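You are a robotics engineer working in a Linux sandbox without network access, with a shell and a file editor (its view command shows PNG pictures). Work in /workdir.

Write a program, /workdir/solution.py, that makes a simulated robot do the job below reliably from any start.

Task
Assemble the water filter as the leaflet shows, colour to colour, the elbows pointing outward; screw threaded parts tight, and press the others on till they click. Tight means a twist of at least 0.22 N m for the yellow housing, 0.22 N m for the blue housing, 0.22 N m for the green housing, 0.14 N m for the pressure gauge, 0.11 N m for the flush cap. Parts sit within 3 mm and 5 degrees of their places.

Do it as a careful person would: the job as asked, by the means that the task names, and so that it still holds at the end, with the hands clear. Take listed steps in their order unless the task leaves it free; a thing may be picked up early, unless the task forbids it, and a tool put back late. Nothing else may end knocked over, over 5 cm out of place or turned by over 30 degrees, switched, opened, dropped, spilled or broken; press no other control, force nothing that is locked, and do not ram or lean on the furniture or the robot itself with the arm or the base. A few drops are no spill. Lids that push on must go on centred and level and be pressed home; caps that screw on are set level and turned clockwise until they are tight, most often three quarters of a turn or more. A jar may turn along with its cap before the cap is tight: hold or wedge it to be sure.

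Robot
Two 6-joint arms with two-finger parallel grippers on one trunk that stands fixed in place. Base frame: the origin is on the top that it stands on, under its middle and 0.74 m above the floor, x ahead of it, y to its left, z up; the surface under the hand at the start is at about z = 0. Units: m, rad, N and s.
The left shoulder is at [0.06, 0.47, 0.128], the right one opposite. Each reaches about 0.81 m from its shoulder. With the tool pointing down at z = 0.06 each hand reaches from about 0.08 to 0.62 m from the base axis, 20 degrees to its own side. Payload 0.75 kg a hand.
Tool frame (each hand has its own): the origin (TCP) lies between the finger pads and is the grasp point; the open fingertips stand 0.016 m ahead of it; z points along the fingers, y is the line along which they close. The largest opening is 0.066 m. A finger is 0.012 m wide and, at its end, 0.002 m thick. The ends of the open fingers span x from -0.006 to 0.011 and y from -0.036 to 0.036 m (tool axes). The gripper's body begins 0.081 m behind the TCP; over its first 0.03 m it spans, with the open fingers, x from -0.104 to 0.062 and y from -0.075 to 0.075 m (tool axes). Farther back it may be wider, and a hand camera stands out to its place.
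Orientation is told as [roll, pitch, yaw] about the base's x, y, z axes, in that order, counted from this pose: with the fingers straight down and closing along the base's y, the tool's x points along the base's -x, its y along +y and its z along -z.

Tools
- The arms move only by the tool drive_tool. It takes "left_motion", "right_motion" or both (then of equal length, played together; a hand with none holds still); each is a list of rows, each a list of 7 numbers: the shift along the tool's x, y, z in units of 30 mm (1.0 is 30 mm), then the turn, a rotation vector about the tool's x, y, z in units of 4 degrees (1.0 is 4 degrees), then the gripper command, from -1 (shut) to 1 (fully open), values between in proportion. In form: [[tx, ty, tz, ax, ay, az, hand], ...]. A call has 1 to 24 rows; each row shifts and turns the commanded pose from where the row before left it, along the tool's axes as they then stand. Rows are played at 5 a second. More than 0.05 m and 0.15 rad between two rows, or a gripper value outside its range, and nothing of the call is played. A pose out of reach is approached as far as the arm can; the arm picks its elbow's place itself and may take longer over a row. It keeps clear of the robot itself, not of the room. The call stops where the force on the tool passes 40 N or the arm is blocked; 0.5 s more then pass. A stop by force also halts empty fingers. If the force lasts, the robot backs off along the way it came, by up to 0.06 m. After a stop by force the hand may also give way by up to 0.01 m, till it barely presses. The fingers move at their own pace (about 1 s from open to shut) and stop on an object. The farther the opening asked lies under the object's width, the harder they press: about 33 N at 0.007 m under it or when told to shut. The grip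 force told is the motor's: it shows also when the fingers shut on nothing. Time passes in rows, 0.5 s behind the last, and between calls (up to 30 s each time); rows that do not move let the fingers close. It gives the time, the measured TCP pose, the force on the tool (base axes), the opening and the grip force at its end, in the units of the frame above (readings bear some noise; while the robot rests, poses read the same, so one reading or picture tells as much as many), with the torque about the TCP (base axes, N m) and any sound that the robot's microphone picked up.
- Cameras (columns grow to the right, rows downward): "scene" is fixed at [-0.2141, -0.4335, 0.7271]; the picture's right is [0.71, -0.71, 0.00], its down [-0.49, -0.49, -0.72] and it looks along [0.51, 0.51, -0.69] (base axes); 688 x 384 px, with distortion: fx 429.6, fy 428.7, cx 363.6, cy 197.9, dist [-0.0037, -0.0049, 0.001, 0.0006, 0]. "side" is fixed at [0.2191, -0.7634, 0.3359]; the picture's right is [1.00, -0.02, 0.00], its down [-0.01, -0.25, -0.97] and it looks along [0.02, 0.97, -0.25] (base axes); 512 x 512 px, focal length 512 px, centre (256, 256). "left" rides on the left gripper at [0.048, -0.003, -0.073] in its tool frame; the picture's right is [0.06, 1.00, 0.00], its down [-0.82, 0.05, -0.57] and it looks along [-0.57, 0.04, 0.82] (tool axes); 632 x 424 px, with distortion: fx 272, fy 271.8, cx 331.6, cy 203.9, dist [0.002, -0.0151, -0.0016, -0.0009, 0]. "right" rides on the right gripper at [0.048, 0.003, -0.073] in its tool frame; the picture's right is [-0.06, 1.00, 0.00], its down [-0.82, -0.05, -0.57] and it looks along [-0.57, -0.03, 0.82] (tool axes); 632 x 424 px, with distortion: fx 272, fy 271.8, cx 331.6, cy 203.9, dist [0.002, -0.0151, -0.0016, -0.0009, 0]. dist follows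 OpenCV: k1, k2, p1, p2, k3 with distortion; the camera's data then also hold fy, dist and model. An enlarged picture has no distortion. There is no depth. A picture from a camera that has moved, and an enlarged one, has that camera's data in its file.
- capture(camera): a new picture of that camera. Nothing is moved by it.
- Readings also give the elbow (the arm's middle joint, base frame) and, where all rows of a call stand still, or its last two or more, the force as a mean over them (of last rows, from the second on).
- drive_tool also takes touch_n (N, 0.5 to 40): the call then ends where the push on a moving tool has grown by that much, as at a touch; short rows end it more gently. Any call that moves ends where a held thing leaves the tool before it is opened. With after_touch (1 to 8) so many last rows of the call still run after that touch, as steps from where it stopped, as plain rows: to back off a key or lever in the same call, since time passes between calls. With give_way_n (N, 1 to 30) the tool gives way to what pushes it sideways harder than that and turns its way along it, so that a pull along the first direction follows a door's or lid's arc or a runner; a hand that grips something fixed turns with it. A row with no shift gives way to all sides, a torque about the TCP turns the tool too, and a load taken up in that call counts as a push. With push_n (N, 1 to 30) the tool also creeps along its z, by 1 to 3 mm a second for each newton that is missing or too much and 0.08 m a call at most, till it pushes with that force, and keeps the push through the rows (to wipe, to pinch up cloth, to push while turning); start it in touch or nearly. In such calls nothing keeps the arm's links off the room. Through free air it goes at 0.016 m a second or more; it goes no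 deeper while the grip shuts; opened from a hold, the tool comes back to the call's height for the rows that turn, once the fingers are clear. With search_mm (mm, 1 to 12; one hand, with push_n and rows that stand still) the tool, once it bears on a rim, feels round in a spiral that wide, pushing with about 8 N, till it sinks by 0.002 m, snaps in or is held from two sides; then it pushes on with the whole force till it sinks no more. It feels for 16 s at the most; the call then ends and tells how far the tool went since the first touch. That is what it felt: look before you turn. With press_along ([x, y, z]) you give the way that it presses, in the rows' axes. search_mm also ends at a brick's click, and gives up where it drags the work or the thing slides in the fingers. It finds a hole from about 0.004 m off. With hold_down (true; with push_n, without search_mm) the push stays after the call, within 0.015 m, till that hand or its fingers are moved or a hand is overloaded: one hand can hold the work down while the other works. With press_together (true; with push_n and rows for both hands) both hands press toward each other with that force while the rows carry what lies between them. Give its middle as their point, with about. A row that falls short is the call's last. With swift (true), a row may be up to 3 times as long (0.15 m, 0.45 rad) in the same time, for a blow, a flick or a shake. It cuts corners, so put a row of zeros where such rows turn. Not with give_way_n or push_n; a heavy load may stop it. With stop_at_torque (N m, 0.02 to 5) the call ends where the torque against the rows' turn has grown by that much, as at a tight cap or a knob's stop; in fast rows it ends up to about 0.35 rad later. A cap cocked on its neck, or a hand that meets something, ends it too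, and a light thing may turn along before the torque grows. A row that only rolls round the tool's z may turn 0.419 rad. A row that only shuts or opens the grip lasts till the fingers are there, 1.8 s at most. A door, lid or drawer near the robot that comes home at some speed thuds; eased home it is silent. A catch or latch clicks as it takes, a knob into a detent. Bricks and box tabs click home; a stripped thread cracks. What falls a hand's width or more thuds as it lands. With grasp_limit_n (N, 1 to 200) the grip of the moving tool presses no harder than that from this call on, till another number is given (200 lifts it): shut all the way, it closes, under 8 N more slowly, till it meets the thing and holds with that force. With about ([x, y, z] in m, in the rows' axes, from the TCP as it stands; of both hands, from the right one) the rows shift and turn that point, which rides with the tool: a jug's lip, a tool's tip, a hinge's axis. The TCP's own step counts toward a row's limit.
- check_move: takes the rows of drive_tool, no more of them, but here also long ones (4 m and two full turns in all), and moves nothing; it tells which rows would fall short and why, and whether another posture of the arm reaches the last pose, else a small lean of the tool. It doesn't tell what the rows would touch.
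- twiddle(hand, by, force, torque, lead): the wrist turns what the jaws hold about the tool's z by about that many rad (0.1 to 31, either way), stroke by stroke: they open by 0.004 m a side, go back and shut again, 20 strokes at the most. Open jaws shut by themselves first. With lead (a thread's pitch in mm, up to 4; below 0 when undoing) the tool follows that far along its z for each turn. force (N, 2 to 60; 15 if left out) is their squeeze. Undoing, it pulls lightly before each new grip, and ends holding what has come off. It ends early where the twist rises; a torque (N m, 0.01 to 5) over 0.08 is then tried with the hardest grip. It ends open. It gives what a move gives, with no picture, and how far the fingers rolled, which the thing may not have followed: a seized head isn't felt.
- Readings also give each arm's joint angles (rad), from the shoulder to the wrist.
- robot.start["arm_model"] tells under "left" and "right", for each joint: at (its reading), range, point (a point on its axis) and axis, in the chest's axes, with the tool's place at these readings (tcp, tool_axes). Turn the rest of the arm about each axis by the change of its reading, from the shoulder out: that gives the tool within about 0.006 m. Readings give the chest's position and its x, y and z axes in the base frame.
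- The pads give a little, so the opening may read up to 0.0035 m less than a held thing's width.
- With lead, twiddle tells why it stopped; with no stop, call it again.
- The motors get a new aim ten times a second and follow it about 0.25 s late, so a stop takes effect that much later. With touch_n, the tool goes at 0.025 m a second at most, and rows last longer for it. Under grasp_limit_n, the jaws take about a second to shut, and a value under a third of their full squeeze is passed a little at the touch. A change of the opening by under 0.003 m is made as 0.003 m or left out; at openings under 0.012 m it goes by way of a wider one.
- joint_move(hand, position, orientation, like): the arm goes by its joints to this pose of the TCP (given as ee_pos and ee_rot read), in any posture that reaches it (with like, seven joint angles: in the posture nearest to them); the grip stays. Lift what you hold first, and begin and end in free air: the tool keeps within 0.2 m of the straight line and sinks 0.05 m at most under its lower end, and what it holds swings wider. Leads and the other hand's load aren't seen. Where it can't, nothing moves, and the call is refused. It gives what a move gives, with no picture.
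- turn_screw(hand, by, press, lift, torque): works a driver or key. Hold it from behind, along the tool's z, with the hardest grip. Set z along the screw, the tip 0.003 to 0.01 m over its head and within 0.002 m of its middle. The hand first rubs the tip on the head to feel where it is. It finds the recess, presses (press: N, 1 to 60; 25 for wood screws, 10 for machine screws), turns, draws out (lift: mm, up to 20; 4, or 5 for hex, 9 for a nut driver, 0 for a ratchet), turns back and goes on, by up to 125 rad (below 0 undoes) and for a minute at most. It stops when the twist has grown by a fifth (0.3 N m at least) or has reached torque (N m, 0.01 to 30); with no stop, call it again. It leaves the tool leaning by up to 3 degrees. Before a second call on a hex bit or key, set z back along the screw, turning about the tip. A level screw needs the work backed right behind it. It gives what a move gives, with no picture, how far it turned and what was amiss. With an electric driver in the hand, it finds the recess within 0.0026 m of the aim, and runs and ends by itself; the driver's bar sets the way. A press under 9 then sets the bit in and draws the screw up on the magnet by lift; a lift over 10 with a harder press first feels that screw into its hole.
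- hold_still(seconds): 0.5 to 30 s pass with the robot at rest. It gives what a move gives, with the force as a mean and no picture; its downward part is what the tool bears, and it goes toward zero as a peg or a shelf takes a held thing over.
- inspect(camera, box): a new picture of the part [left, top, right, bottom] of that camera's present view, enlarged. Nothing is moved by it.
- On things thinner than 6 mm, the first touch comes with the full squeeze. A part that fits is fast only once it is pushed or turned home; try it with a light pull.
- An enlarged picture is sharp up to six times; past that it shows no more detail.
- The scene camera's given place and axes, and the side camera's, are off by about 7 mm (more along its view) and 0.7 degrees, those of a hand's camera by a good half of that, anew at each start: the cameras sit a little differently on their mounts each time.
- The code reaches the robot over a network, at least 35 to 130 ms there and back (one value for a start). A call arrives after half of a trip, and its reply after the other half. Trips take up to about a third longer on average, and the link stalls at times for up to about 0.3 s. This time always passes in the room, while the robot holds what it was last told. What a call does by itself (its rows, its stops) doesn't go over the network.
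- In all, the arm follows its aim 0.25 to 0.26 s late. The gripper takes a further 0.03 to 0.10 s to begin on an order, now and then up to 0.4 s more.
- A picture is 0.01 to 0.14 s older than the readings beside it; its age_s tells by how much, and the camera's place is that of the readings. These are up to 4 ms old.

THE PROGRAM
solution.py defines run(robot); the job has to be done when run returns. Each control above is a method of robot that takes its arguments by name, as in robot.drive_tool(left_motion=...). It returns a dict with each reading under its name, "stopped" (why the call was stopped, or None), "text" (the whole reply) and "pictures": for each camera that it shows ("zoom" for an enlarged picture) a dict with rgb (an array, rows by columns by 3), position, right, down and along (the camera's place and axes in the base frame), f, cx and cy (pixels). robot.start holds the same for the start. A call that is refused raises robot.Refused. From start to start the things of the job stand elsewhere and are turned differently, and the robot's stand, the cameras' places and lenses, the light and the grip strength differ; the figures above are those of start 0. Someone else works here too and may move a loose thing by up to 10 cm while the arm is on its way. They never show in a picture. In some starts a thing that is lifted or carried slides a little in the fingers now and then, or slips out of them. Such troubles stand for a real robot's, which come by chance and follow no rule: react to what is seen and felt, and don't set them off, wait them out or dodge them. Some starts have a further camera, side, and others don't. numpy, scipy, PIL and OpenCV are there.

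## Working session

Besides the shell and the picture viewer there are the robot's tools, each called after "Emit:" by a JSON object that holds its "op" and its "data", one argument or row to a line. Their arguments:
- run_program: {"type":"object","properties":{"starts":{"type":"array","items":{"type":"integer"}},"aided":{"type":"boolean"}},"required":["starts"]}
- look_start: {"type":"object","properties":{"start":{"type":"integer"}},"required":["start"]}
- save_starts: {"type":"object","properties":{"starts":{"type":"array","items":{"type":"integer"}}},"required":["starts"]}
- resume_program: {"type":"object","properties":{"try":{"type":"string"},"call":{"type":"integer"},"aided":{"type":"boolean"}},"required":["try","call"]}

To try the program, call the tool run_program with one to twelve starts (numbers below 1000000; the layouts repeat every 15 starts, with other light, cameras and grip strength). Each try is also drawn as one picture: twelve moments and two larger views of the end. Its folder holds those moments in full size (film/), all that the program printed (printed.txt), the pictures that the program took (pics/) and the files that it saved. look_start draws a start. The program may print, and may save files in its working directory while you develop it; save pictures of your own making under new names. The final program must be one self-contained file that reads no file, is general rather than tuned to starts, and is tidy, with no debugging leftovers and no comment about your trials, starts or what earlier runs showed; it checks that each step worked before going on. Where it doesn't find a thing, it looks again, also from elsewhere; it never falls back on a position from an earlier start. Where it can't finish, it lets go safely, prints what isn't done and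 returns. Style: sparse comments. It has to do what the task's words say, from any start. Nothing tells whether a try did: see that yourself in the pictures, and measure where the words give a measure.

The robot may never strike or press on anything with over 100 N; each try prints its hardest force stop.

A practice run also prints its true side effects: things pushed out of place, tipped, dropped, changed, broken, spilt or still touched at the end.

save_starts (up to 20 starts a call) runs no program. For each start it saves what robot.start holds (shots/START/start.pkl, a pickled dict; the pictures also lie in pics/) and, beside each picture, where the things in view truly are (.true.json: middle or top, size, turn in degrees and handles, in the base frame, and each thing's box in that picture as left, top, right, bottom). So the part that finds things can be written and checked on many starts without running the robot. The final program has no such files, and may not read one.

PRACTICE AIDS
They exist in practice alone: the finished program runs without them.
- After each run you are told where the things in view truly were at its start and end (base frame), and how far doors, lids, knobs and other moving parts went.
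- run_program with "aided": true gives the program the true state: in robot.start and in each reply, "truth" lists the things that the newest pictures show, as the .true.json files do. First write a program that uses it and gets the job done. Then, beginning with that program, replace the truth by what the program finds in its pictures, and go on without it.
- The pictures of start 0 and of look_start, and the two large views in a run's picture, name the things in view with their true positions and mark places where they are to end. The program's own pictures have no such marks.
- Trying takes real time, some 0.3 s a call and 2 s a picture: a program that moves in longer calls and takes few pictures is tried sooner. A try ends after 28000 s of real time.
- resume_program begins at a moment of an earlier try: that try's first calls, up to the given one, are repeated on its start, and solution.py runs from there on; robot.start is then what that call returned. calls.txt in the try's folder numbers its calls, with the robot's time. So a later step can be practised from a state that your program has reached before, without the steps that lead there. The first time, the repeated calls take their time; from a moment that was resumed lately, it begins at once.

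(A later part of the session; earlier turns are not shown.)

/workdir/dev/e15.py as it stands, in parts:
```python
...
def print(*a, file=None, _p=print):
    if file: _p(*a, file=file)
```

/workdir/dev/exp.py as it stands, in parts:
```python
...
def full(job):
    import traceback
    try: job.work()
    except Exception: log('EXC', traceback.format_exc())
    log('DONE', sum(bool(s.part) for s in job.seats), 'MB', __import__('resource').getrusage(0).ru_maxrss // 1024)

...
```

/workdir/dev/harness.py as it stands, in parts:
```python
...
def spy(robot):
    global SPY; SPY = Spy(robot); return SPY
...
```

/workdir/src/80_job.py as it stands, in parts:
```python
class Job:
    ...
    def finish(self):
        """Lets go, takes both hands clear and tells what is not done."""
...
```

View /tmp/m124.png

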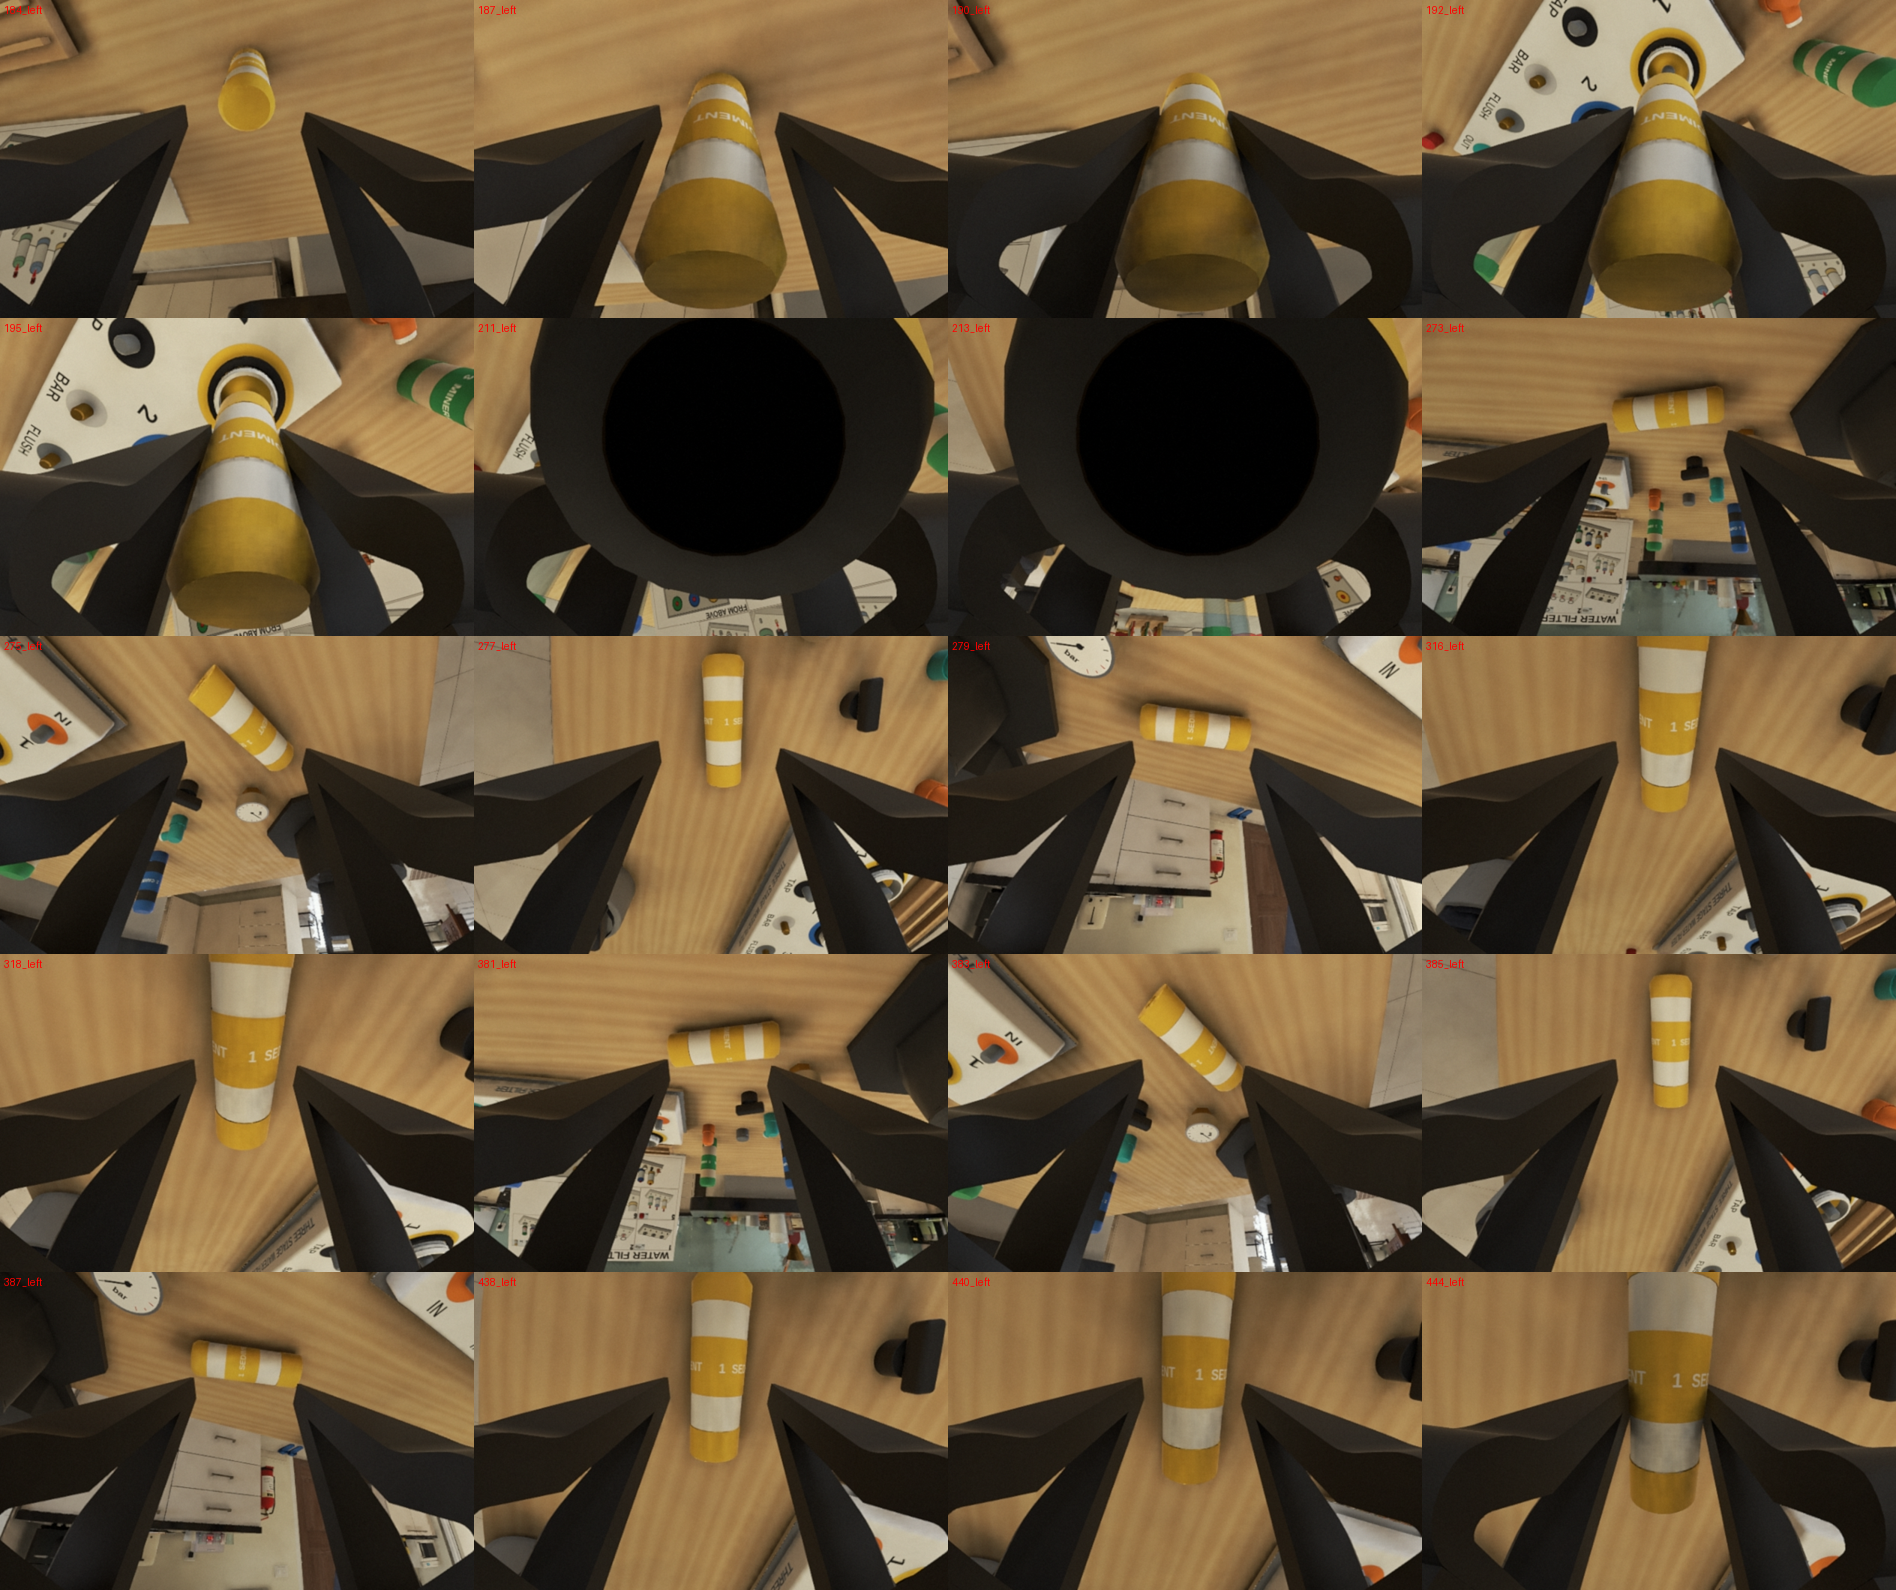

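```bash
cd /workdir && cat > solution.py <<'E'
def run(robot):
    s = robot.start
    print(s['t'], s['left_ee_pos'], s['left_ee_rot'], s['left_ft_force'], s['left_opening'], s['left_finger_force'], s.get('heard'))
    r = robot.capture(camera='left')
    T = r['truth']
    T = T['things'] if isinstance(T, dict) and 'things' in T else T
    print(str([t for t in (T if isinstance(T, list) else sum((v if isinstance(v, list) else v.get('things', []) for v in T.values()), [])) if 'yellow cartridge' in str(t)])[:600])
E
grep -n "def things" -A6 dev/harness.py; grep -n "CARTRIDGE\|cartridge" src/40_parts.py src/70_plan.py | head -20
```

```text
44:def things():
45-    t = SPY.truth; return t if isinstance(t, list) else t['things']
46-def tpose(t):
47-    y = np.radians(t['yaw']) + {'orange elbow': np.pi, 'tap grip': np.pi / 2}.get(t['name'], 0)
48-    return Pose([*t['centre'][:2], t['foot_top_z'][0]], turn(Z * y))
49-def zoom(cam, P, size):
50-    c = SPY.cams[cam]; d = np.array(P) - c['position']; z = d @ c['along']
src/40_parts.py:138:def cartridge(c):
src/40_parts.py:190:    SHAPES[_colour + ' cartridge'], SHAPES[_colour + ' housing'] = cartridge(_colour), housing(_colour)
src/70_plan.py:15:            *(Seat(c + ' cartridge', c + ' cartridge', p, 0.018) for c, p in NECKS.items()),
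```

Emit:
{"op": "resume_program", "data": {
  "try": "098_start124",
  "call": 169,
  "aided": true
}}

```text
start 124: the program ran to its end; ended at 249 s after 1 calls; force stops 0; side effects: prefilter cartridge0 is still touched; picture: runs/099_start124/film.png
truly, at the start (base frame, m): seal ring middle [0.445, 0.124, 0.029], turned -93.0 degrees; seal ring middle [0.44, 0.036, 0.029], turned -93.0 degrees; seal ring middle [0.436, -0.052, 0.029], turned -93.0 degrees; yellow cartridge middle [0.516, 0.308, 0.05], turned -56.0 degrees; yellow housing middle [0.413, -0.29, 0.063], turned -59.0 degrees; vent cap middle [0.178, -0.155, 0.009], turned -88.0 degrees; blue cartridge middle [0.382, 0.419, 0.05], turned -112.0 degrees; blue housing middle [0.435, -0.158, 0.063], turned -64.0 degrees; vent cap middle [0.207, -0.216, 0.009], turned -75.0 degrees; green cartridge middle [0.403, 0.246, 0.05], turned -118.0 degrees; green housing middle [0.311, -0.192, 0.063], turned -85.0 degrees; vent cap middle [0.149, -0.273, 0.009], turned -57.0 degrees; orange elbow middle [0.337, 0.238, 0.019], turned 174.0 degrees; teal elbow middle [0.273, 0.341, 0.019], turned -7.0 degrees; tap grip middle [0.209, 0.29, 0.015], turned 27.0 degrees; pressure gauge middle [0.144, 0.337, 0.016], turned -117.0 degrees
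truly, at the end (base frame, m): seal ring middle [0.312, 0.132, 0.038], turned -139.0 degrees; seal ring middle [0.313, 0.04, 0.038], turned -158.0 degrees; seal ring middle [0.312, -0.052, 0.038], turned -34.0 degrees; yellow cartridge middle [0.31, 0.134, 0.11], turned -82.0 degrees; yellow housing middle [0.413, -0.29, 0.063], turned -59.0 degrees; vent cap middle [0.178, -0.155, 0.009], turned -88.0 degrees; blue cartridge middle [0.382, 0.419, 0.05], turned -112.0 degrees; blue housing middle [0.435, -0.158, 0.063], turned -64.0 degrees; vent cap middle [0.207, -0.216, 0.009], turned -75.0 degrees; green cartridge middle [0.403, 0.246, 0.05], turned -118.0 degrees; green housing middle [0.311, -0.192, 0.063], turned -85.0 degrees; vent cap middle [0.149, -0.273, 0.009], turned -57.0 degrees; orange elbow middle [0.337, 0.238, 0.019], turned 174.0 degrees; teal elbow middle [0.273, 0.341, 0.019], turned -7.0 degrees; tap grip middle [0.209, 0.29, 0.015], turned 27.0 degrees; pressure gauge middle [0.144, 0.337, 0.016], turned -117.0 degrees
249.4 [0.3132, 0.1425, 0.1097] [0.025, -0.11, -0.815] [0.7, -0.3, 2.5] 0.0296 33.2 None
[{'name': 'yellow cartridge', 'centre': [0.31, 0.134, 0.11], 'size': [0.032, 0.032, 0.1], 'yaw': -82.0, 'tilt': 9, 'foot_top_z': [0.057, 0.163]}]
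```

```bash
cd /workdir && cat > dev/e20.py <<'E'
def run(robot):
    global JOB
    JOB = Job(spy(robot)); JOB.all = JOB.seats; JOB.seats = JOB.seats[:6]; full(JOB); JOB.finish()
E
dev/mk.sh dev/harness.py dev/exp.py dev/e20.py; sed -n 1,215p src/70_plan.py
```

```text
built 2074


class Seat:
    """Where a part ends. entry: how far above that its foot meets the pin; passing: what it has to get over first."""

    def __init__(self, label, name, place, entry, height=0.0, yaw=0.0, twist=0.0, passing=0.0, base=None):
        self.label, self.name, self.entry, self.twist, self.base = label, name, entry, twist, base
        self.local, self.passing = Pose((*place, DECK + height), turn(Z * yaw)), max(passing, entry)
        self.part = None


def leaflet_steps():
    housings = [Seat(c + ' housing', c + ' housing', p, 0.008, 0.004, twist=0.22, passing=0.096) for c, p in NECKS.items()]
    return [*(Seat(f'seal ring on the {c} neck', 'seal ring', p, 0.012) for c, p in NECKS.items()),
            *(Seat(c + ' cartridge', c + ' cartridge', p, 0.018) for c, p in NECKS.items()),
            *housings,
            *(Seat('vent cap on the ' + h.name, 'vent cap', h.local.p[:2], 0.01, 0.12, base=h) for h in housings),
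            Seat('flush cap', 'flush cap', PORTS['grey'], 0.012, twist=0.11),
            Seat('pressure gauge', 'pressure gauge', PORTS['white'], 0.012, twist=0.14),
            Seat('tap grip', 'tap grip', PORTS['black'], 0.013),
            Seat('orange elbow', 'orange elbow', PORTS['orange'], 0.013, yaw=np.pi / 2),
            Seat('teal elbow', 'teal elbow', PORTS['teal'], 0.013, yaw=-np.pi / 2)]


class Leg:
    """One carry: the arm, its pose in the part's frame, and the part's pose at the end. width: across it, if not the usual."""

    def __init__(self, arm, hand, target, lean=0.0, final=False, width=0.0):
        self.arm, self.hand, self.target, self.lean, self.final, self.width = arm, hand, target, lean, final, width


class Planner:
    """Chooses arm, grip and turn for a part, by way of a free spot on the table where one carry won't do."""
    LEANS = (0, 0.15, 0.3, 0.45, 0.6)
    YAWS = np.arange(24) * np.pi / 12

    def __init__(self, bench, part):
        self.bench, self.part, self.shape, self.space = bench, part, part.shape, bench.space([part])
        self.points, self.body, self.allowed = hand_points(self.shape.opening), Space([], bench.body()), {}
        self.least_gap = 0.002

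    def cost(self, arm, tool, rise=0.03, points=None):
        q, points = arm.joints_for(tool), self.points if points is None else points
        if min(arm.chain.slack(q), arm.chain.slack(arm.joints_for(tool.moved(Z * rise)))) < 0:
            return np.inf
        forearm = np.linspace(*arm.chain.links(q + arm.offsets)[2][2:4], 8)
        gap = min(self.space.gaps(forearm).min() - 0.035,
                  *(self.space.clearance(tool.moved(Z * up), points) for up in (0, 0.025, 0.06)))
        if gap < self.least_gap:
            return np.inf
        margin = self.body.clearance(tool, points)
        if margin < 0.028:
            if q.tobytes() not in self.allowed:
                self.allowed[q.tobytes()] = arm.allows(tool)
            if not self.allowed[q.tobytes()]:
                return np.inf
        mishaps = sum(other is arm and norm(pose.p - tool.p) < 0.07 and norm(pose.R - tool.R) < 0.4
                      for other, pose in self.bench.mishaps)
        crowding = (max(0, 0.018 - gap) / 0.008) ** 2 + (max(0, 0.028 - margin) / 0.005) ** 2
        return 3 * mishaps + crowding + 0.1 * q[5] ** 2 + 0.6 * q[3] ** 2

    def grips(self, final):
        """Each way to hold the part: its offset, and the turns about the part that come to the same grip."""
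        if self.shape is RING:
            return [(aside, self.YAWS) for aside in (0.0255, -0.0255)]
        if self.shape.period > np.pi:
            return [(0, [middle + off]) for middle in (np.pi, 0)[:2 - final] for off in (0, 0.3, -0.3)]
        return [(0, [0, np.pi] if self.shape.period else self.YAWS)]

    def best_turn(self, arm, pose, yaws, lean, aside):
        if self.shape is RING and self.bench.on_rack(pose):
            yaws = bearing(self.bench.rack.R[:, 1]) - bearing(pose.R[:, 0]) + np.array([0, np.pi])
        return min((self.cost(arm, pose @ self.shape.hand(yaw, lean, aside)), yaw) for yaw in yaws)

    def stroke(self, arm, pose, lean):
        """The first yaw and the length of the longest clockwise turn that the hand can make on the part."""
        first = bearing(pose.p - arm.chain.shoulder) - bearing(pose.R[:, 0])
        best, run = (0, 0), 0
        for yaw in first + np.arange(-2.7, 2.71, 0.1):
            run = run + 1 if self.cost(arm, pose @ self.shape.hand(yaw, lean), 0.015) < 2.5 + 0.1 * (yaw - first) ** 2 else 0
            best = max(best, ((run - 1) * 0.1, yaw))
        return best[1], best[0]

    def leg(self, arm, lean, pose, target, aside, yaws, end):
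        cost, yaw = self.best_turn(arm, pose, yaws, lean, aside)
        return cost, Leg(arm, self.shape.hand(yaw, lean, aside), target @ Pose(R=turn(Z * (end - yaw))), lean, True)

    def endings(self, seat):
        """Each way to hold the part at its seat, with its cost."""
        target = self.bench.manifold @ seat.local
        for arm in self.bench.arms:
            for lean in self.LEANS:
                for aside, yaws in self.grips(True):
                    if seat.twist:
                        yaw, length = self.stroke(arm, target, lean)
                        cost = 3 / length ** 2 if length > 0.7 else np.inf
                    else:
                        cost, yaw = self.best_turn(arm, target.moved(Z * seat.entry * (self.shape is RING)), yaws, lean, aside)
                    if cost < np.inf:
                        yield cost + (lean / self.shape.ease) ** 2, arm, lean, target, aside, yaws, yaw

    def last_leg(self, endings, pose):
        best = (np.inf, None)
        for cost, arm, lean, *rest in endings:
            if cost < best[0]:
                more, leg = self.leg(arm, lean, pose, *rest)
                best = min(best, (cost + more, leg), key=first_item)
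        return best

    def spots(self, arms):
        """Free places on the table, those that the arms reach best first."""
        grid = lattice(np.arange(0.1, 0.53, 0.02), np.arange(-0.36, 0.37, 0.02), [0.01])
        room = self.space.gaps(grid)[:, 1:].min(1) - max(self.shape.span, self.shape.height / 2 * self.part.fallen)
        far = sum(np.maximum(np.linalg.norm((grid - arm.chain.shoulder)[:, :2], axis=1) - 0.47, 0) for arm in arms)
        cost = far / 0.05 + np.maximum(0.065 - room, 0) / 0.015 + 2 * np.linalg.norm(grid - self.part.pose.p, axis=1)
        found = []
        for spot in grid[room > 0.025][np.argsort(cost[room > 0.025])] * [1, 1, 0]:
            if len(found) < 5 and all(norm(spot - other) > 0.05 for other in found):
                found.append(spot)
        return found

    def level_grips(self, pose, leans, every=False):
        """Grips that close level across the part, as (cost, leg, axis to tip it about); every: also those that can't tip it."""
        shape = self.shape
        holds, yaws = [shape.hold], self.YAWS[::2] if abs(pose.R[2, 2]) > 0.86 else [bearing(-pose.R[:, 2])]
        if every and shape.height > 0.05:
            holds.extend(np.arange(0.02, shape.height - 0.01, 0.022))
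        elif every and abs(pose.R[2, 2]) < 0.2:
            yaws.append(yaws[0] + np.pi / 2)
        for yaw in yaws:
            hinge = np.cross(Z, heading(yaw))
            for hold in holds:
                across = (pose(shape.hull) - pose(Z * hold)) @ hinge
                pad, width = pose(Z * hold) + hinge * (across.min() + across.max()) / 2, np.ptp(across) + 0.001
                points = hand_points(snug(width))
                for lean, R in [(lean, R) for lean in leans for R in (tool_axes(yaw, lean), tool_axes(yaw + np.pi, -lean))]:
                    tool = Pose(pad, R) @ Pose(-PAD)
                    tool = tool.moved(Z * max(0, self.part.floor + 0.0015 - tool(points[-8:])[:, 2].min()))
                    for arm in self.bench.arms:
                        cost = self.cost(arm, tool, points=points) + every * (4 * lean ** 2 + 30 * abs(hold - shape.height / 2))
                        yield cost, Leg(arm, pose.inv @ tool, None, width=width), hinge

    def resting_places(self, arm, hand, R):
        """Where the part can be put down with such axes, turned any way about the upright, with the costs."""
        rest = Pose(R=R) if R[2, 2] > 0.999 else self.shape.resting(R)
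        for spot in self.spots([arm]):
            for yaw in self.YAWS:
                target = Pose(spot, turn(Z * yaw)) @ rest
                yield self.cost(arm, target @ hand), target

    def resting_place(self, arm, hand, R):
        return min(self.resting_places(arm, hand, R), key=first_item, default=(np.inf, None))

    def righting(self):
        """Tips a fallen part toward upright in the fingers, or first lays it where that can be done."""
        pose, best = self.part.pose, (np.inf, None)
        angle = np.pi / 2 if pose.tilt > 2.6 else pose.tilt
        leans = angle / 2 + np.array([0, -0.13, 0.13])
        for cost, leg, hinge in sorted(self.level_grips(pose, leans), key=first_item)[:8]:
            if cost < best[0]:
                more, leg.target = self.resting_place(leg.arm, leg.hand, turn(hinge * angle) @ pose.R)
                best = min(best, (cost + more, leg), key=first_item)
        log('   tipping', best[0])
        if best[0] > 9:
            for cost, leg, _ in sorted(self.level_grips(pose, (0, 0.3, -0.3, 0.6, -0.6), True), key=first_item)[:3]:
                for more, target in sorted(self.resting_places(leg.arm, leg.hand, pose.R), key=first_item)[:50]:
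                    if 4 + cost + more < best[0]:
                        after = min(grip[0] for grip in self.level_grips(target, leans[:1]))
                        shift = Leg(leg.arm, leg.hand, target, width=leg.width)
                        best = min(best, (4 + cost + more + after, shift), key=first_item)
        return best

    def freeing(self):
        """Takes a standing part out of a tight place by any grip at all."""
        cost, leg, _ = min(self.level_grips(self.part.pose, (*self.LEANS, 0.8), True), key=first_item)
        more, leg.target = self.resting_place(leg.arm, leg.hand, self.part.pose.R)
        return cost + more, leg

    def toward(self, seat):
        endings = sorted(self.endings(seat), key=first_item)
        if not endings:
            return np.inf, None
        if self.part.threaded:
            cost, arm, lean, target, _, _, yaw = endings[0]
            self.part.pose = Pose(self.part.pose.p, target.R)
            return cost, Leg(arm, self.shape.hand(yaw, lean), target, lean, True)
        best = self.last_leg(endings, self.part.pose)
        log('   direct', best[0], [(round(e[0], 2), e[1].side, e[2]) for e in endings[:4]])
        if best[0] > endings[0][0] + 2:
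            starts = [(self.best_turn(arm, self.part.pose, yaws, lean, aside), arm, lean, aside, yaws)
                      for arm in self.bench.arms for lean in (*self.LEANS, -0.4) for aside, yaws in self.grips(False)]
            starts = [(cost + 4 * lean ** 2, yaw, arm, lean, *rest) for (cost, yaw), arm, lean, *rest in starts]
            starts.sort(key=first_item)
            for spot in self.spots([starts[0][2], endings[0][1]]):
                for pose in (Pose(spot, turn(Z * yaw)) for yaw in (self.YAWS[::3] if self.shape.period else [0])):
                    after = 2 + self.last_leg(endings[:6], pose)[0]
                    for cost, yaw, arm, lean, aside, yaws in starts:
                        if after + cost < best[0]:
                            more, end = self.best_turn(arm, pose, yaws, lean, aside)
                            leg = Leg(arm, self.shape.hand(yaw, lean, aside), pose @ Pose(R=turn(Z * (end - yaw))))
                            best = min(best, (after + cost + more, leg), key=first_item)
        return best if best[0] < np.inf else self.freeing()

    def plan(self, seat):
        """The next carry. Where no grip is clear, the hand may brush the part's neighbours."""
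        for self.least_gap in (0.002, -0.005):
            cost, leg = self.righting() if self.part.fallen else self.toward(seat)
            if cost < np.inf:
                log('   plan', cost, self.least_gap * 1000, leg.arm.side, leg.lean, leg.width * 1000, leg.target.p * 1000, np.degrees(leg.target.tilt))
                return leg
        raise Trouble('no hand gets a grip on it')
```

Emit:
{"op": "run_program", "data": {
  "starts": [124],
  "aided": true
}}

```text
start 124: the program ran to its end; ended at 397 s after 271 calls; force stops 0; side effects: none; picture: runs/100_start124/film.png
truly, at the start (base frame, m): seal ring middle [0.445, 0.124, 0.029], turned -93.0 degrees; seal ring middle [0.44, 0.036, 0.029], turned -93.0 degrees; seal ring middle [0.436, -0.052, 0.029], turned -93.0 degrees; yellow cartridge middle [0.516, 0.308, 0.05], turned -56.0 degrees; yellow housing middle [0.413, -0.29, 0.063], turned -59.0 degrees; vent cap middle [0.178, -0.155, 0.009], turned -88.0 degrees; blue cartridge middle [0.382, 0.419, 0.05], turned -112.0 degrees; blue housing middle [0.435, -0.158, 0.063], turned -64.0 degrees; vent cap middle [0.207, -0.216, 0.009], turned -75.0 degrees; green cartridge middle [0.403, 0.246, 0.05], turned -118.0 degrees; green housing middle [0.311, -0.192, 0.063], turned -85.0 degrees; vent cap middle [0.149, -0.273, 0.009], turned -57.0 degrees; orange elbow middle [0.337, 0.238, 0.019], turned 174.0 degrees; teal elbow middle [0.273, 0.341, 0.019], turned -7.0 degrees; tap grip middle [0.209, 0.29, 0.015], turned 27.0 degrees; pressure gauge middle [0.144, 0.337, 0.016], turned -117.0 degrees
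truly, at the end (base frame, m): seal ring middle [0.312, 0.132, 0.038], turned -139.0 degrees; seal ring middle [0.312, 0.04, 0.038], turned -154.0 degrees; seal ring middle [0.312, -0.052, 0.038], turned -37.0 degrees; yellow cartridge middle [0.312, 0.132, 0.086], turned -87.0 degrees; yellow housing middle [0.413, -0.29, 0.063], turned -59.0 degrees; vent cap middle [0.178, -0.155, 0.009], turned -88.0 degrees; blue cartridge middle [0.312, 0.04, 0.086], turned -158.0 degrees; blue housing middle [0.435, -0.158, 0.063], turned -64.0 degrees; vent cap middle [0.207, -0.216, 0.009], turned -75.0 degrees; green cartridge middle [0.312, -0.052, 0.086], turned -177.0 degrees; green housing middle [0.311, -0.192, 0.063], turned -85.0 degrees; vent cap middle [0.149, -0.273, 0.009], turned -57.0 degrees; orange elbow middle [0.337, 0.238, 0.019], turned 174.0 degrees; teal elbow middle [0.273, 0.341, 0.019], turned -7.0 degrees; tap grip middle [0.209, 0.29, 0.015], turned 27.0 degrees; pressure gauge middle [0.144, 0.337, 0.016], turned -117.0 degrees
The filter is assembled.
```

```bash
cd /workdir && cp dev/clean_096.py solution.py; R=$(ls runs | tail -1); echo $R; awk '/STEP yellow cartridge/{p=1} /END yellow cartridge/{p=0} p' runs/$R/log.txt | sed -E 's/ +/ /g' | cut -c1-190 | head -60
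```

```text
100_start124
[156] STEP yellow cartridge
[156] direct 0.0 [(np.float64(0.0), 'left', 0), (np.float64(2.25), 'left', 0.15), (np.float64(9.0), 'left', 0.3), (np.float64(20.25), 'right', 0.45)]
[156] plan 0.0 2.0 left 0 0.0 [317.27 128.66 35.02] 0.0
[159] see [ 0.46 0.05 -0.7 0. -0. -0. ] 133 0.43
[160] lower [-0.99 -0.93 0.37] [ 2.97 0.01 -1.34 -1.28 4.93 -0.53]
[161] see [ 0.56 -0.39 -1.62 -0.01 -0.01 -0. ] 168 0.55
[162] lower [-0.99 -0.93 1.39] [ 3.04 -4.02 2.09 -1.49 1.52 -0.39]
[163] lower [ 0.82 1.62 -0.25] [-3.07 3.57 -5.34 -1.49 5.37 -4.49]
[164] lower [ 0.24 0.89 -0.71] [-3.36 0.13 2.29 3.75 -3.06 -1.3 ]
[164] at grip [ 0.24 0.89 -0.71]
[165] shut 29.8 [0.33 0. 0.23 0. 1.67 0. ]
[167] in hand [-0.14 0.06 0.4 -3.5 1.95 0. ] 119 0.38 119 123
[169] in hand [-0.04 -0.25 -0.61 5.18 -5.01 0. ] 107 0.34 107 108
[169] fix [ 0.09 -0.14 -0.19 0.36 1. 0.16] 139 1.0
[171] in hand [ 0.05 -0.02 -0.01 0.64 0.73 0. ] 111 0.36 111 113
[171] fix [ 0.41 -0.13 0.28 -1.61 1.07 -0.13] 99 0.95
[172] lower [-0.76 -0.08 0.18] [ 1.05 -1.61 1.78 0.86 -0.42 2.48]
[173] lower [-0.73 -0.07 0.64] [ 1.95 1.25 -4.1 -0.87 6.76 1.8 ]
[174] lower [ 0.69 0.4 -1.8 ] [-3.2 0.15 6.04 2.39 -8.65 -4.1 ]
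[175] lower [-0.35 0.14 -0.31] [ 1.18 -1.56 3.42 -1.29 -2.93 3.15]
[176] touch [ 0.88 -0.06 15.82] [ 1. -1. 2.6] [([0.312, 0.132, 0.102], -87.0, 0)]
[177] probe [ 0.31 -0.34 10.18] [-0.15 0.61 6.07] [([0.312, 0.132, 0.097], -87.0, 0)]
[178] push 4 0.0 0 [ 0.4 -0.51 2.83] [-0.09 0.68 10.88] False [([0.312, 0.132, 0.091], -87.0, 0)]
[179] push 9 0.0 0 [ 0.46 -0.55 2.03] [ 1.15 -0.57 17.46] False [([0.312, 0.132, 0.091], -87.0, 0)]
[180] drive_tool heard: snap
[180] push 14 0.0 0 [ 0.25 -0.07 -2.42] [ 1.93 -2.34 17.06] True [([0.312, 0.132, 0.086], -87.0, 1)]
[184] seated [-0. 0.19 0.82 -0. -0. -0. ] 107 0.35 [([0.312, 0.132, 0.086], -87.0, 0)]
```

```bash
cd /workdir && cat src/30_vision.py | sed -n 1,267p; grep -n "def picture" -A14 src/60_bench.py
```

```text
# Colours relative to the manifold's white.
COLOURS = {'yellow': [(0.97, 0.80, 0.26), (0.80, 0.58, 0.15)], 'orange': [(0.92, 0.46, 0.19), (0.75, 0.31, 0.11)],
           'red': [(0.85, 0.17, 0.16), (0.55, 0.09, 0.07)], 'green': [(0.22, 0.60, 0.35), (0.18, 0.42, 0.19)],
           'teal': [(0.17, 0.62, 0.62), (0.18, 0.45, 0.40)], 'blue': [(0.20, 0.40, 0.73), (0.20, 0.30, 0.46)],
           'wood': [(0.91, 0.72, 0.47), (0.62, 0.45, 0.28)], 'plain': [(1, 1, 1), (0.8, 0.74, 0.68)]}
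# What gloss or shade may make of a colour.
AKIN = {'red': 'orange', 'orange': 'red', 'green': 'teal', 'teal': 'green', 'grey': 'black'}
HUES = unit(np.array([c for pair in COLOURS.values() for c in pair], np.float32))


def ramp(value, low, high):
    return np.clip((value - low) / (high - low), 0, 1)


def classify(rgb, shaded=()):
    """How much each colour of an array belongs to each named class. The shaded classes go by hue, however dark."""
    near = unit(rgb + np.float32(0.004)) @ HUES.T
    weight = np.exp((near - near.max(-1, keepdims=True)) * 260)
    share = (weight[..., ::2] + weight[..., 1::2]) / weight.sum(-1, keepdims=True)
    level = rgb.max(-1)
    vivid = ramp(level - rgb.min(-1), 0.07, 0.13)
    black = (1 - ramp(level, 0.24, 0.34)) * (1 - vivid)
    out = {name: share[..., i] * (1 if name in shaded else 1 - black) for i, name in enumerate(COLOURS)}
    out.update(black=black, white=out['plain'] * ramp(level, 0.56, 0.70), grey=out['plain'] * (1 - ramp(level, 0.60, 0.74)))
    return out


class View:
    """An undistorted, white-balanced picture and the pose of its camera."""

    def __init__(self, picture, white=None):
        self.size = np.array(picture['rgb'].shape[1::-1])
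        self.focal = np.array([picture['f'], picture.get('fy', picture['f'])])
        self.centre = np.array([picture['cx'], picture['cy']]) - 0.5
        image = np.ascontiguousarray(picture['rgb'], np.uint8)
        if 'dist' in picture:
            K = np.array([[self.focal[0], 0, self.centre[0]], [0, self.focal[1], self.centre[1]], [0, 0, 1]])
            maps = cv2.initUndistortRectifyMap(K, np.array(picture['dist'], float), None, K, tuple(self.size), cv2.CV_32FC1)
            image = cv2.remap(image, *maps, cv2.INTER_CUBIC, borderMode=cv2.BORDER_REPLICATE)
        self.raw = image
        self.balance(self.guess_white() if white is None else white)
        axes = np.array([picture[k] for k in ('right', 'down', 'along')]).T
        self.pose = Pose(picture['position'], Rotation.from_matrix(axes).as_matrix())
        self.hidden = np.zeros(image.shape[:2], np.uint8)

    def guess_white(self):
        pixels = self.raw[::3, ::3].reshape(-1, 3)
        return np.median(pixels[pixels.min(1) >= np.percentile(pixels.min(1), 98)], 0)

    def balance(self, white):
        self.white, self._classes = np.array(white, np.float32), None

    @property
    def image(self):
        return self.raw / self.white

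    @property
    def classes(self):
        if self._classes is None:
            bands = [classify(band) for band in np.array_split(cv2.GaussianBlur(self.image, (0, 0), 0.7), 16)]
            self._classes = {name: np.uint8(255 * np.concatenate([band[name] for band in bands])) for name in bands[0]}
        return self._classes

    def project(self, points):
        local = (points - self.pose.p) @ self.pose.R
        return self.centre + self.focal * local[..., :2] / np.maximum(local[..., 2:], 0.004)

    def on_level(self, pixels, height):
        flat = (np.asarray(pixels, float) - self.centre) / self.focal
        rays = np.concatenate([flat, np.ones(flat.shape[:-1] + (1,))], -1) @ self.pose.R.T
        return self.pose.p + rays * (height - self.pose.p[2]) / np.minimum(rays[..., 2:], -0.02)

    def sample(self, layer, pixels, outside=0.0):
        grid = pixels.reshape(len(pixels), -1, 2).astype(np.float32)
        found = cv2.remap(layer, grid[..., 0], grid[..., 1], cv2.INTER_LINEAR, borderValue=(outside,) * 3)
        return found.reshape(pixels.shape[:-1] + layer.shape[2:])

    def free(self, pixels):
        return self.sample(self.hidden, pixels, 1.0) < 0.5

    def hide(self, points):
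        hull = cv2.convexHull(np.clip(self.project(points), -9000, 9000).astype(np.int32))
        cv2.fillConvexPoly(self.hidden, hull, 1.0)
        cv2.polylines(self.hidden, [hull], True, 1.0, 4)


class Outline:
    """Points on edges of a body, with each edge's direction, its outer side and the colours on both sides."""

    def __init__(self, rough=0.0):
        self.rough = rough
        self.points, self.along, self.outward, self.inner, self.outer = [], [], [], [], []

    def add(self, points, along, outward, inner, outer=None, keep=None):
        keep = np.ones(len(points), bool) if keep is None else keep
        for store, value in ((self.points, points), (self.along, along), (self.outward, outward)):
            store.extend(np.broadcast_to(value, points.shape)[keep])
        self.inner += [inner] * int(keep.sum())
        self.outer += [outer] * int(keep.sum())
        return self

    def circle(self, centre, radius, inner, outer=None, count=48):
        out = heading(np.arange(count) * 2 * np.pi / count)
        return self.add(np.asarray(centre) + radius * out, np.cross(Z, out), out, inner, outer)


def find_edges(view, outline, pose, reach):
    """Searches across the predicted edges; gives body points, found pixels, normals and the number looked for."""
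    if not outline.points:
        return np.zeros((0, 3)), np.zeros((0, 2)), np.zeros((0, 2)), 0
    points = np.array(outline.points)
    pixels = view.project(pose(points))
    along = unit(view.project(pose(points + 1e-4 * np.array(outline.along))) - pixels)
    normals = along[:, ::-1] * [1, -1]
    out = view.project(pose(points + 1e-4 * np.array(outline.outward))) - pixels
    normals *= np.where((out * normals).sum(1) < 0, -1, 1)[:, None]
    steps = np.arange(-reach - 3, reach + 3.1, 0.5)
    track = pixels[:, None] + steps[:, None] * normals[:, None]
    profile, free = view.sample(view.raw, track) / view.white, view.free(track)
    before, after = (profile[:, :-12] + profile[:, 2:-10]) / 2, (profile[:, 12:] + profile[:, 10:-2]) / 2
    inner, outer = (classify(side, ('green', 'teal', 'blue')) for side in (before, after))
    for side in (inner, outer):
        side.update({name: side[name] + side[other] for name, other in AKIN.items()})
    gain = after.sum(2) / (before.sum(2) + 0.01)
    inner['hole'], outer['hole'] = ramp(gain, 1.25, 1.7), 0 * gain
    inner['dial'], outer['dial'] = inner['plain'], ramp(gain, 0.85, 1)
    match = np.zeros(before.shape[:2])
    for i, (a, b) in enumerate(zip(outline.inner, outline.outer)):
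        match[i] = inner[a][i] * (outer[b][i] if b else 1 - outer[a][i] * (0.5 if a == 'grey' else 1))
    change = after - before
    contrast = np.linalg.norm(change, axis=2)
    slope = ((profile[:, 8:-4] - profile[:, 4:-8]) * unit(change)).sum(2)
    valid = free[:, :-12] & free[:, 12:] & (match > 0.35) & (contrast > 0.09) & (slope > 0.3 * contrast)
    score = valid * match * np.sqrt(np.maximum(slope, 0)) * (1 - 0.4 * np.abs(steps[6:-6]) / (reach + 1))
    best, rows = score.argmax(1), np.arange(len(points))
    window = best[:, None] + np.arange(1, 12)
    rise = np.maximum((np.diff(profile[rows[:, None], window], axis=1) * change[rows, best][:, None]).sum(2), 0) ** 2 + 1e-12
    offset = (rise * (steps[window[:, 1:]] - 0.25)).sum(1) / rise.sum(1)
    found = score[rows, best] > 0
    visible = free[:, len(steps) // 2 - 5] & free[:, len(steps) // 2 + 5]
    return points[found], (pixels + offset[:, None] * normals)[found], normals[found], int(visible.sum())


class Fit:
    """A body's pose found from its edges. Twists are about the pivot, spread is the guess's uncertainty."""

    def __init__(self, view, shape, guess, spread, reaches=(8, 4, 2), pivot=None, axes=np.eye(3), start=None):
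        pivot = guess.p if pivot is None else pivot
        to_body = guess.inv @ Pose(pivot)
        prior = np.kron(np.eye(2), axes.T) / np.array(spread)[:, None]
        frame, home = (start or guess) @ to_body, Pose(pivot)
        self.count, self.share, self.information = 0, 0.0, np.zeros((6, 6))
        for reach in reaches:
            pose = frame @ to_body.inv
            outline = shape(pose.inv(view.pose.p))
            points, pixels, normals, self.wanted = find_edges(view, outline, pose, reach)
            slack = outline.rough * view.focal[0] / norm(frame.p - view.pose.p) if outline.rough else 0
            if len(points) < 6:
                self.count, self.share = 0, 0.0
                break
            for scale in np.hypot(np.geomspace(reach / 2, max(0.35, reach / 8), 5), slack):
                world = (frame @ to_body.inv)(points)
                miss = ((pixels - view.project(world)) * normals).sum(1)
                local = (world - view.pose.p) @ view.pose.R
                gain = normals * view.focal / local[:, 2:]
                pull = np.c_[gain, -(gain * local[:, :2]).sum(1) / local[:, 2]] @ view.pose.R.T
                J = np.c_[pull, np.cross(world - frame.p, pull)]
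                weight = 1 / (1 + (miss / scale) ** 2) ** 1.5 / max(scale, 0.6) ** 2
                # Blur and glare shift all edges outward or inward alike, which says nothing of the distance.
                common = weight / (weight.sum() + 4)
                pulls = (J - common @ J) * weight[:, None]
                self.information = pulls.T @ J
                step = np.linalg.solve(self.information + prior.T @ prior, pulls.T @ miss - prior.T @ prior @ frame.minus(home))
                frame = frame.nudged(step)
            miss -= J @ step
            self.count = int((np.abs(miss - np.clip(common @ miss, -0.5, 0.5)) < 0.9 + slack).sum())
            self.share = self.count / max(self.wanted, len(points))
        self.pose = frame @ to_body.inv
        self.merit = self.count - 1.5 * norm(prior @ frame.minus(home)) ** 2


def best_fit(view, shape, guess, spread, twists, **options):
    """Fits from several first guesses and keeps the likeliest."""
    fits = [Fit(view, shape, guess, spread, (12, 6, 3, 2), start=guess.nudged(twist), **options) for twist in twists]
    return max(fits, key=lambda fit: fit.merit)


DECK, RACK, NECK = 0.036, 0.027, 0.0135
NECKS = {'yellow': (0, 0.092), 'blue': (0, 0), 'green': (0, -0.092)}
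PORTS = {'orange': (-0.072, 0.124), 'black': (-0.072, 0.062), 'white': (-0.072, 0),
         'grey': (-0.072, -0.062), 'teal': (-0.072, -0.124)}
DISCS = Outline()
for _colour, _place in NECKS.items():
    DISCS.circle((*_place, DECK), 0.0339, _colour, 'white', 64)
for _colour, _place in PORTS.items():
    DISCS.circle((*_place, DECK), 0.0139, _colour, 'white', 32)


def blobs(layer, least):
    mask = cv2.morphologyEx((layer > 127).astype(np.uint8), cv2.MORPH_CLOSE, np.ones((5, 5), np.uint8))
    hulls = [cv2.convexHull(c) for c in cv2.findContours(mask, cv2.RETR_EXTERNAL, cv2.CHAIN_APPROX_SIMPLE)[0]]
    moments = [m for m in map(cv2.moments, hulls) if m['m00'] >= least]
    return [(m['m10'] / m['m00'], m['m01'] / m['m00']) for m in moments]


def balance_on_deck(view, manifold):
    spots = np.array([(x, y, DECK) for x in (-0.048, -0.040, 0.030) for y in np.linspace(-0.14, 0.14, 29)])
    pixels = view.project(manifold(spots))
    seen = view.sample(view.raw, pixels)[view.free(pixels)]
    seen = seen[np.abs(unit(seen / view.white) - 3 ** -0.5).max(1) < 0.08]
    if len(seen) >= 12:
        view.balance(np.median(seen[seen.sum(1) >= 0.8 * np.percentile(seen.sum(1), 80)], 0))


def search_manifold(view):
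    """Finds the manifold anywhere in a picture from its blue and green discs."""
    spots = {c: [view.on_level(p, DECK) for p in blobs(view.classes[c], 60)] for c in ('blue', 'green')}
    best = None
    for blue in spots['blue']:
        for green in spots['green']:
            if abs(norm(blue - green) - 0.092) < 0.025:
                guess = Pose(blue * [1, 1, 0], turn(Z * (bearing(blue - green) - np.pi / 2)))
                fit = Fit(view, lambda eye: DISCS, guess, [0.01] * 3 + [0.05] * 3, (14, 10, 7, 4, 2), guess((0, 0, DECK)))
                if fit.count > 70 and fit.share > 0.3 and (best is None or fit.count > best.count):
                    best = fit
    return best and best.pose


class Calibration:
    """Finds the manifold's place, the joints' offsets and the cameras' mounts from views of the manifold."""
    ARM_SPREAD = np.array([0.03, 0.015, 0.015, 0.05, 0.04, 0.05] + [0.0045] * 3 + [0.008] * 3)

    def __init__(self, arms):
        self.arms, self.manifold, self.views = list(arms), None, []
        self.mounts = [arm.mount for arm in self.arms]
        self.values = np.zeros((len(self.arms), 12))

    def add(self, arm, camera, information):
        """camera: its pose in the manifold's frame."""
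        noise = np.linalg.inv(information + np.eye(6)) + np.diag([0.0005] * 3 + [0.0015] * 3) ** 2
        self.views.append((self.arms.index(arm), arm.q.copy(), camera, np.linalg.cholesky(np.linalg.inv(noise)).T))
        for _ in range(3):
            self.improve()

    def improve(self):
        size = 4 + self.values.size
        weights = np.r_[1, 1, 1 / 0.003, 1, np.tile(1 / self.ARM_SPREAD, len(self.arms))]
        rows, misses = [np.diag(weights)], [-weights * np.r_[0, 0, self.manifold.p[2], 0, self.values.ravel()]]
        for index, q, seen, root in self.views:
            arm = self.arms[index]
            tool, seen = arm.chain.pose(q + arm.offsets), self.manifold @ seen
            camera = tool @ arm.mount
            J = np.zeros((6, size))
            J[:3, :3], J[:, 3] = -np.eye(3), -np.r_[np.cross(Z, seen.p - self.manifold.p), Z]
            joints = arm.chain.jacobian(q + arm.offsets, camera.p)
            J[:, 4 + 12 * index:16 + 12 * index] = np.c_[joints, np.kron(np.eye(2), tool.R)]
            miss = root @ seen.minus(camera)
            trust = 1 / np.sqrt(1 + miss @ miss / 100)
            rows.append(trust * root @ J)
            misses.append(trust * miss)
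        step = np.linalg.lstsq(np.concatenate(rows), np.concatenate(misses), rcond=None)[0]
        self.manifold = self.manifold.nudged(np.r_[step[:3], 0, 0, step[3]])
        self.values += step[4:].reshape(self.values.shape)
        for arm, mount, values in zip(self.arms, self.mounts, self.values):
            arm.offsets, arm.mount = values[:6].copy(), mount.nudged(values[6:])
93:    def picture(self, arm, subject=None):
94-        """The fingers are masked, except where they serve as the backdrop of a coloured part between them."""
95-        view = View(self.robot.capture(camera=arm.side)['pictures'][arm.side], arm.white)
96-        view.pose = arm.tool @ arm.mount
97-        if not subject or subject.shape.colour in ('black', 'grey', 'plain'):
98-            hide_fingers(view, arm)
99-        return view
100-
101-    def calibrate(self, arm, view, guess):
102-        balance_on_deck(view, guess)
103-        fit = Fit(view, lambda eye: DISCS, guess, [0.01] * 3 + [0.05] * 3, (10, 5, 2, 2), view.pose.p)
104-        if fit.count < 90 or fit.share < 0.5:
105-            return False
106-        arm.white, camera = view.white, fit.pose.inv @ view.pose
107-        self.calibration.add(arm, camera, fit.information)
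```

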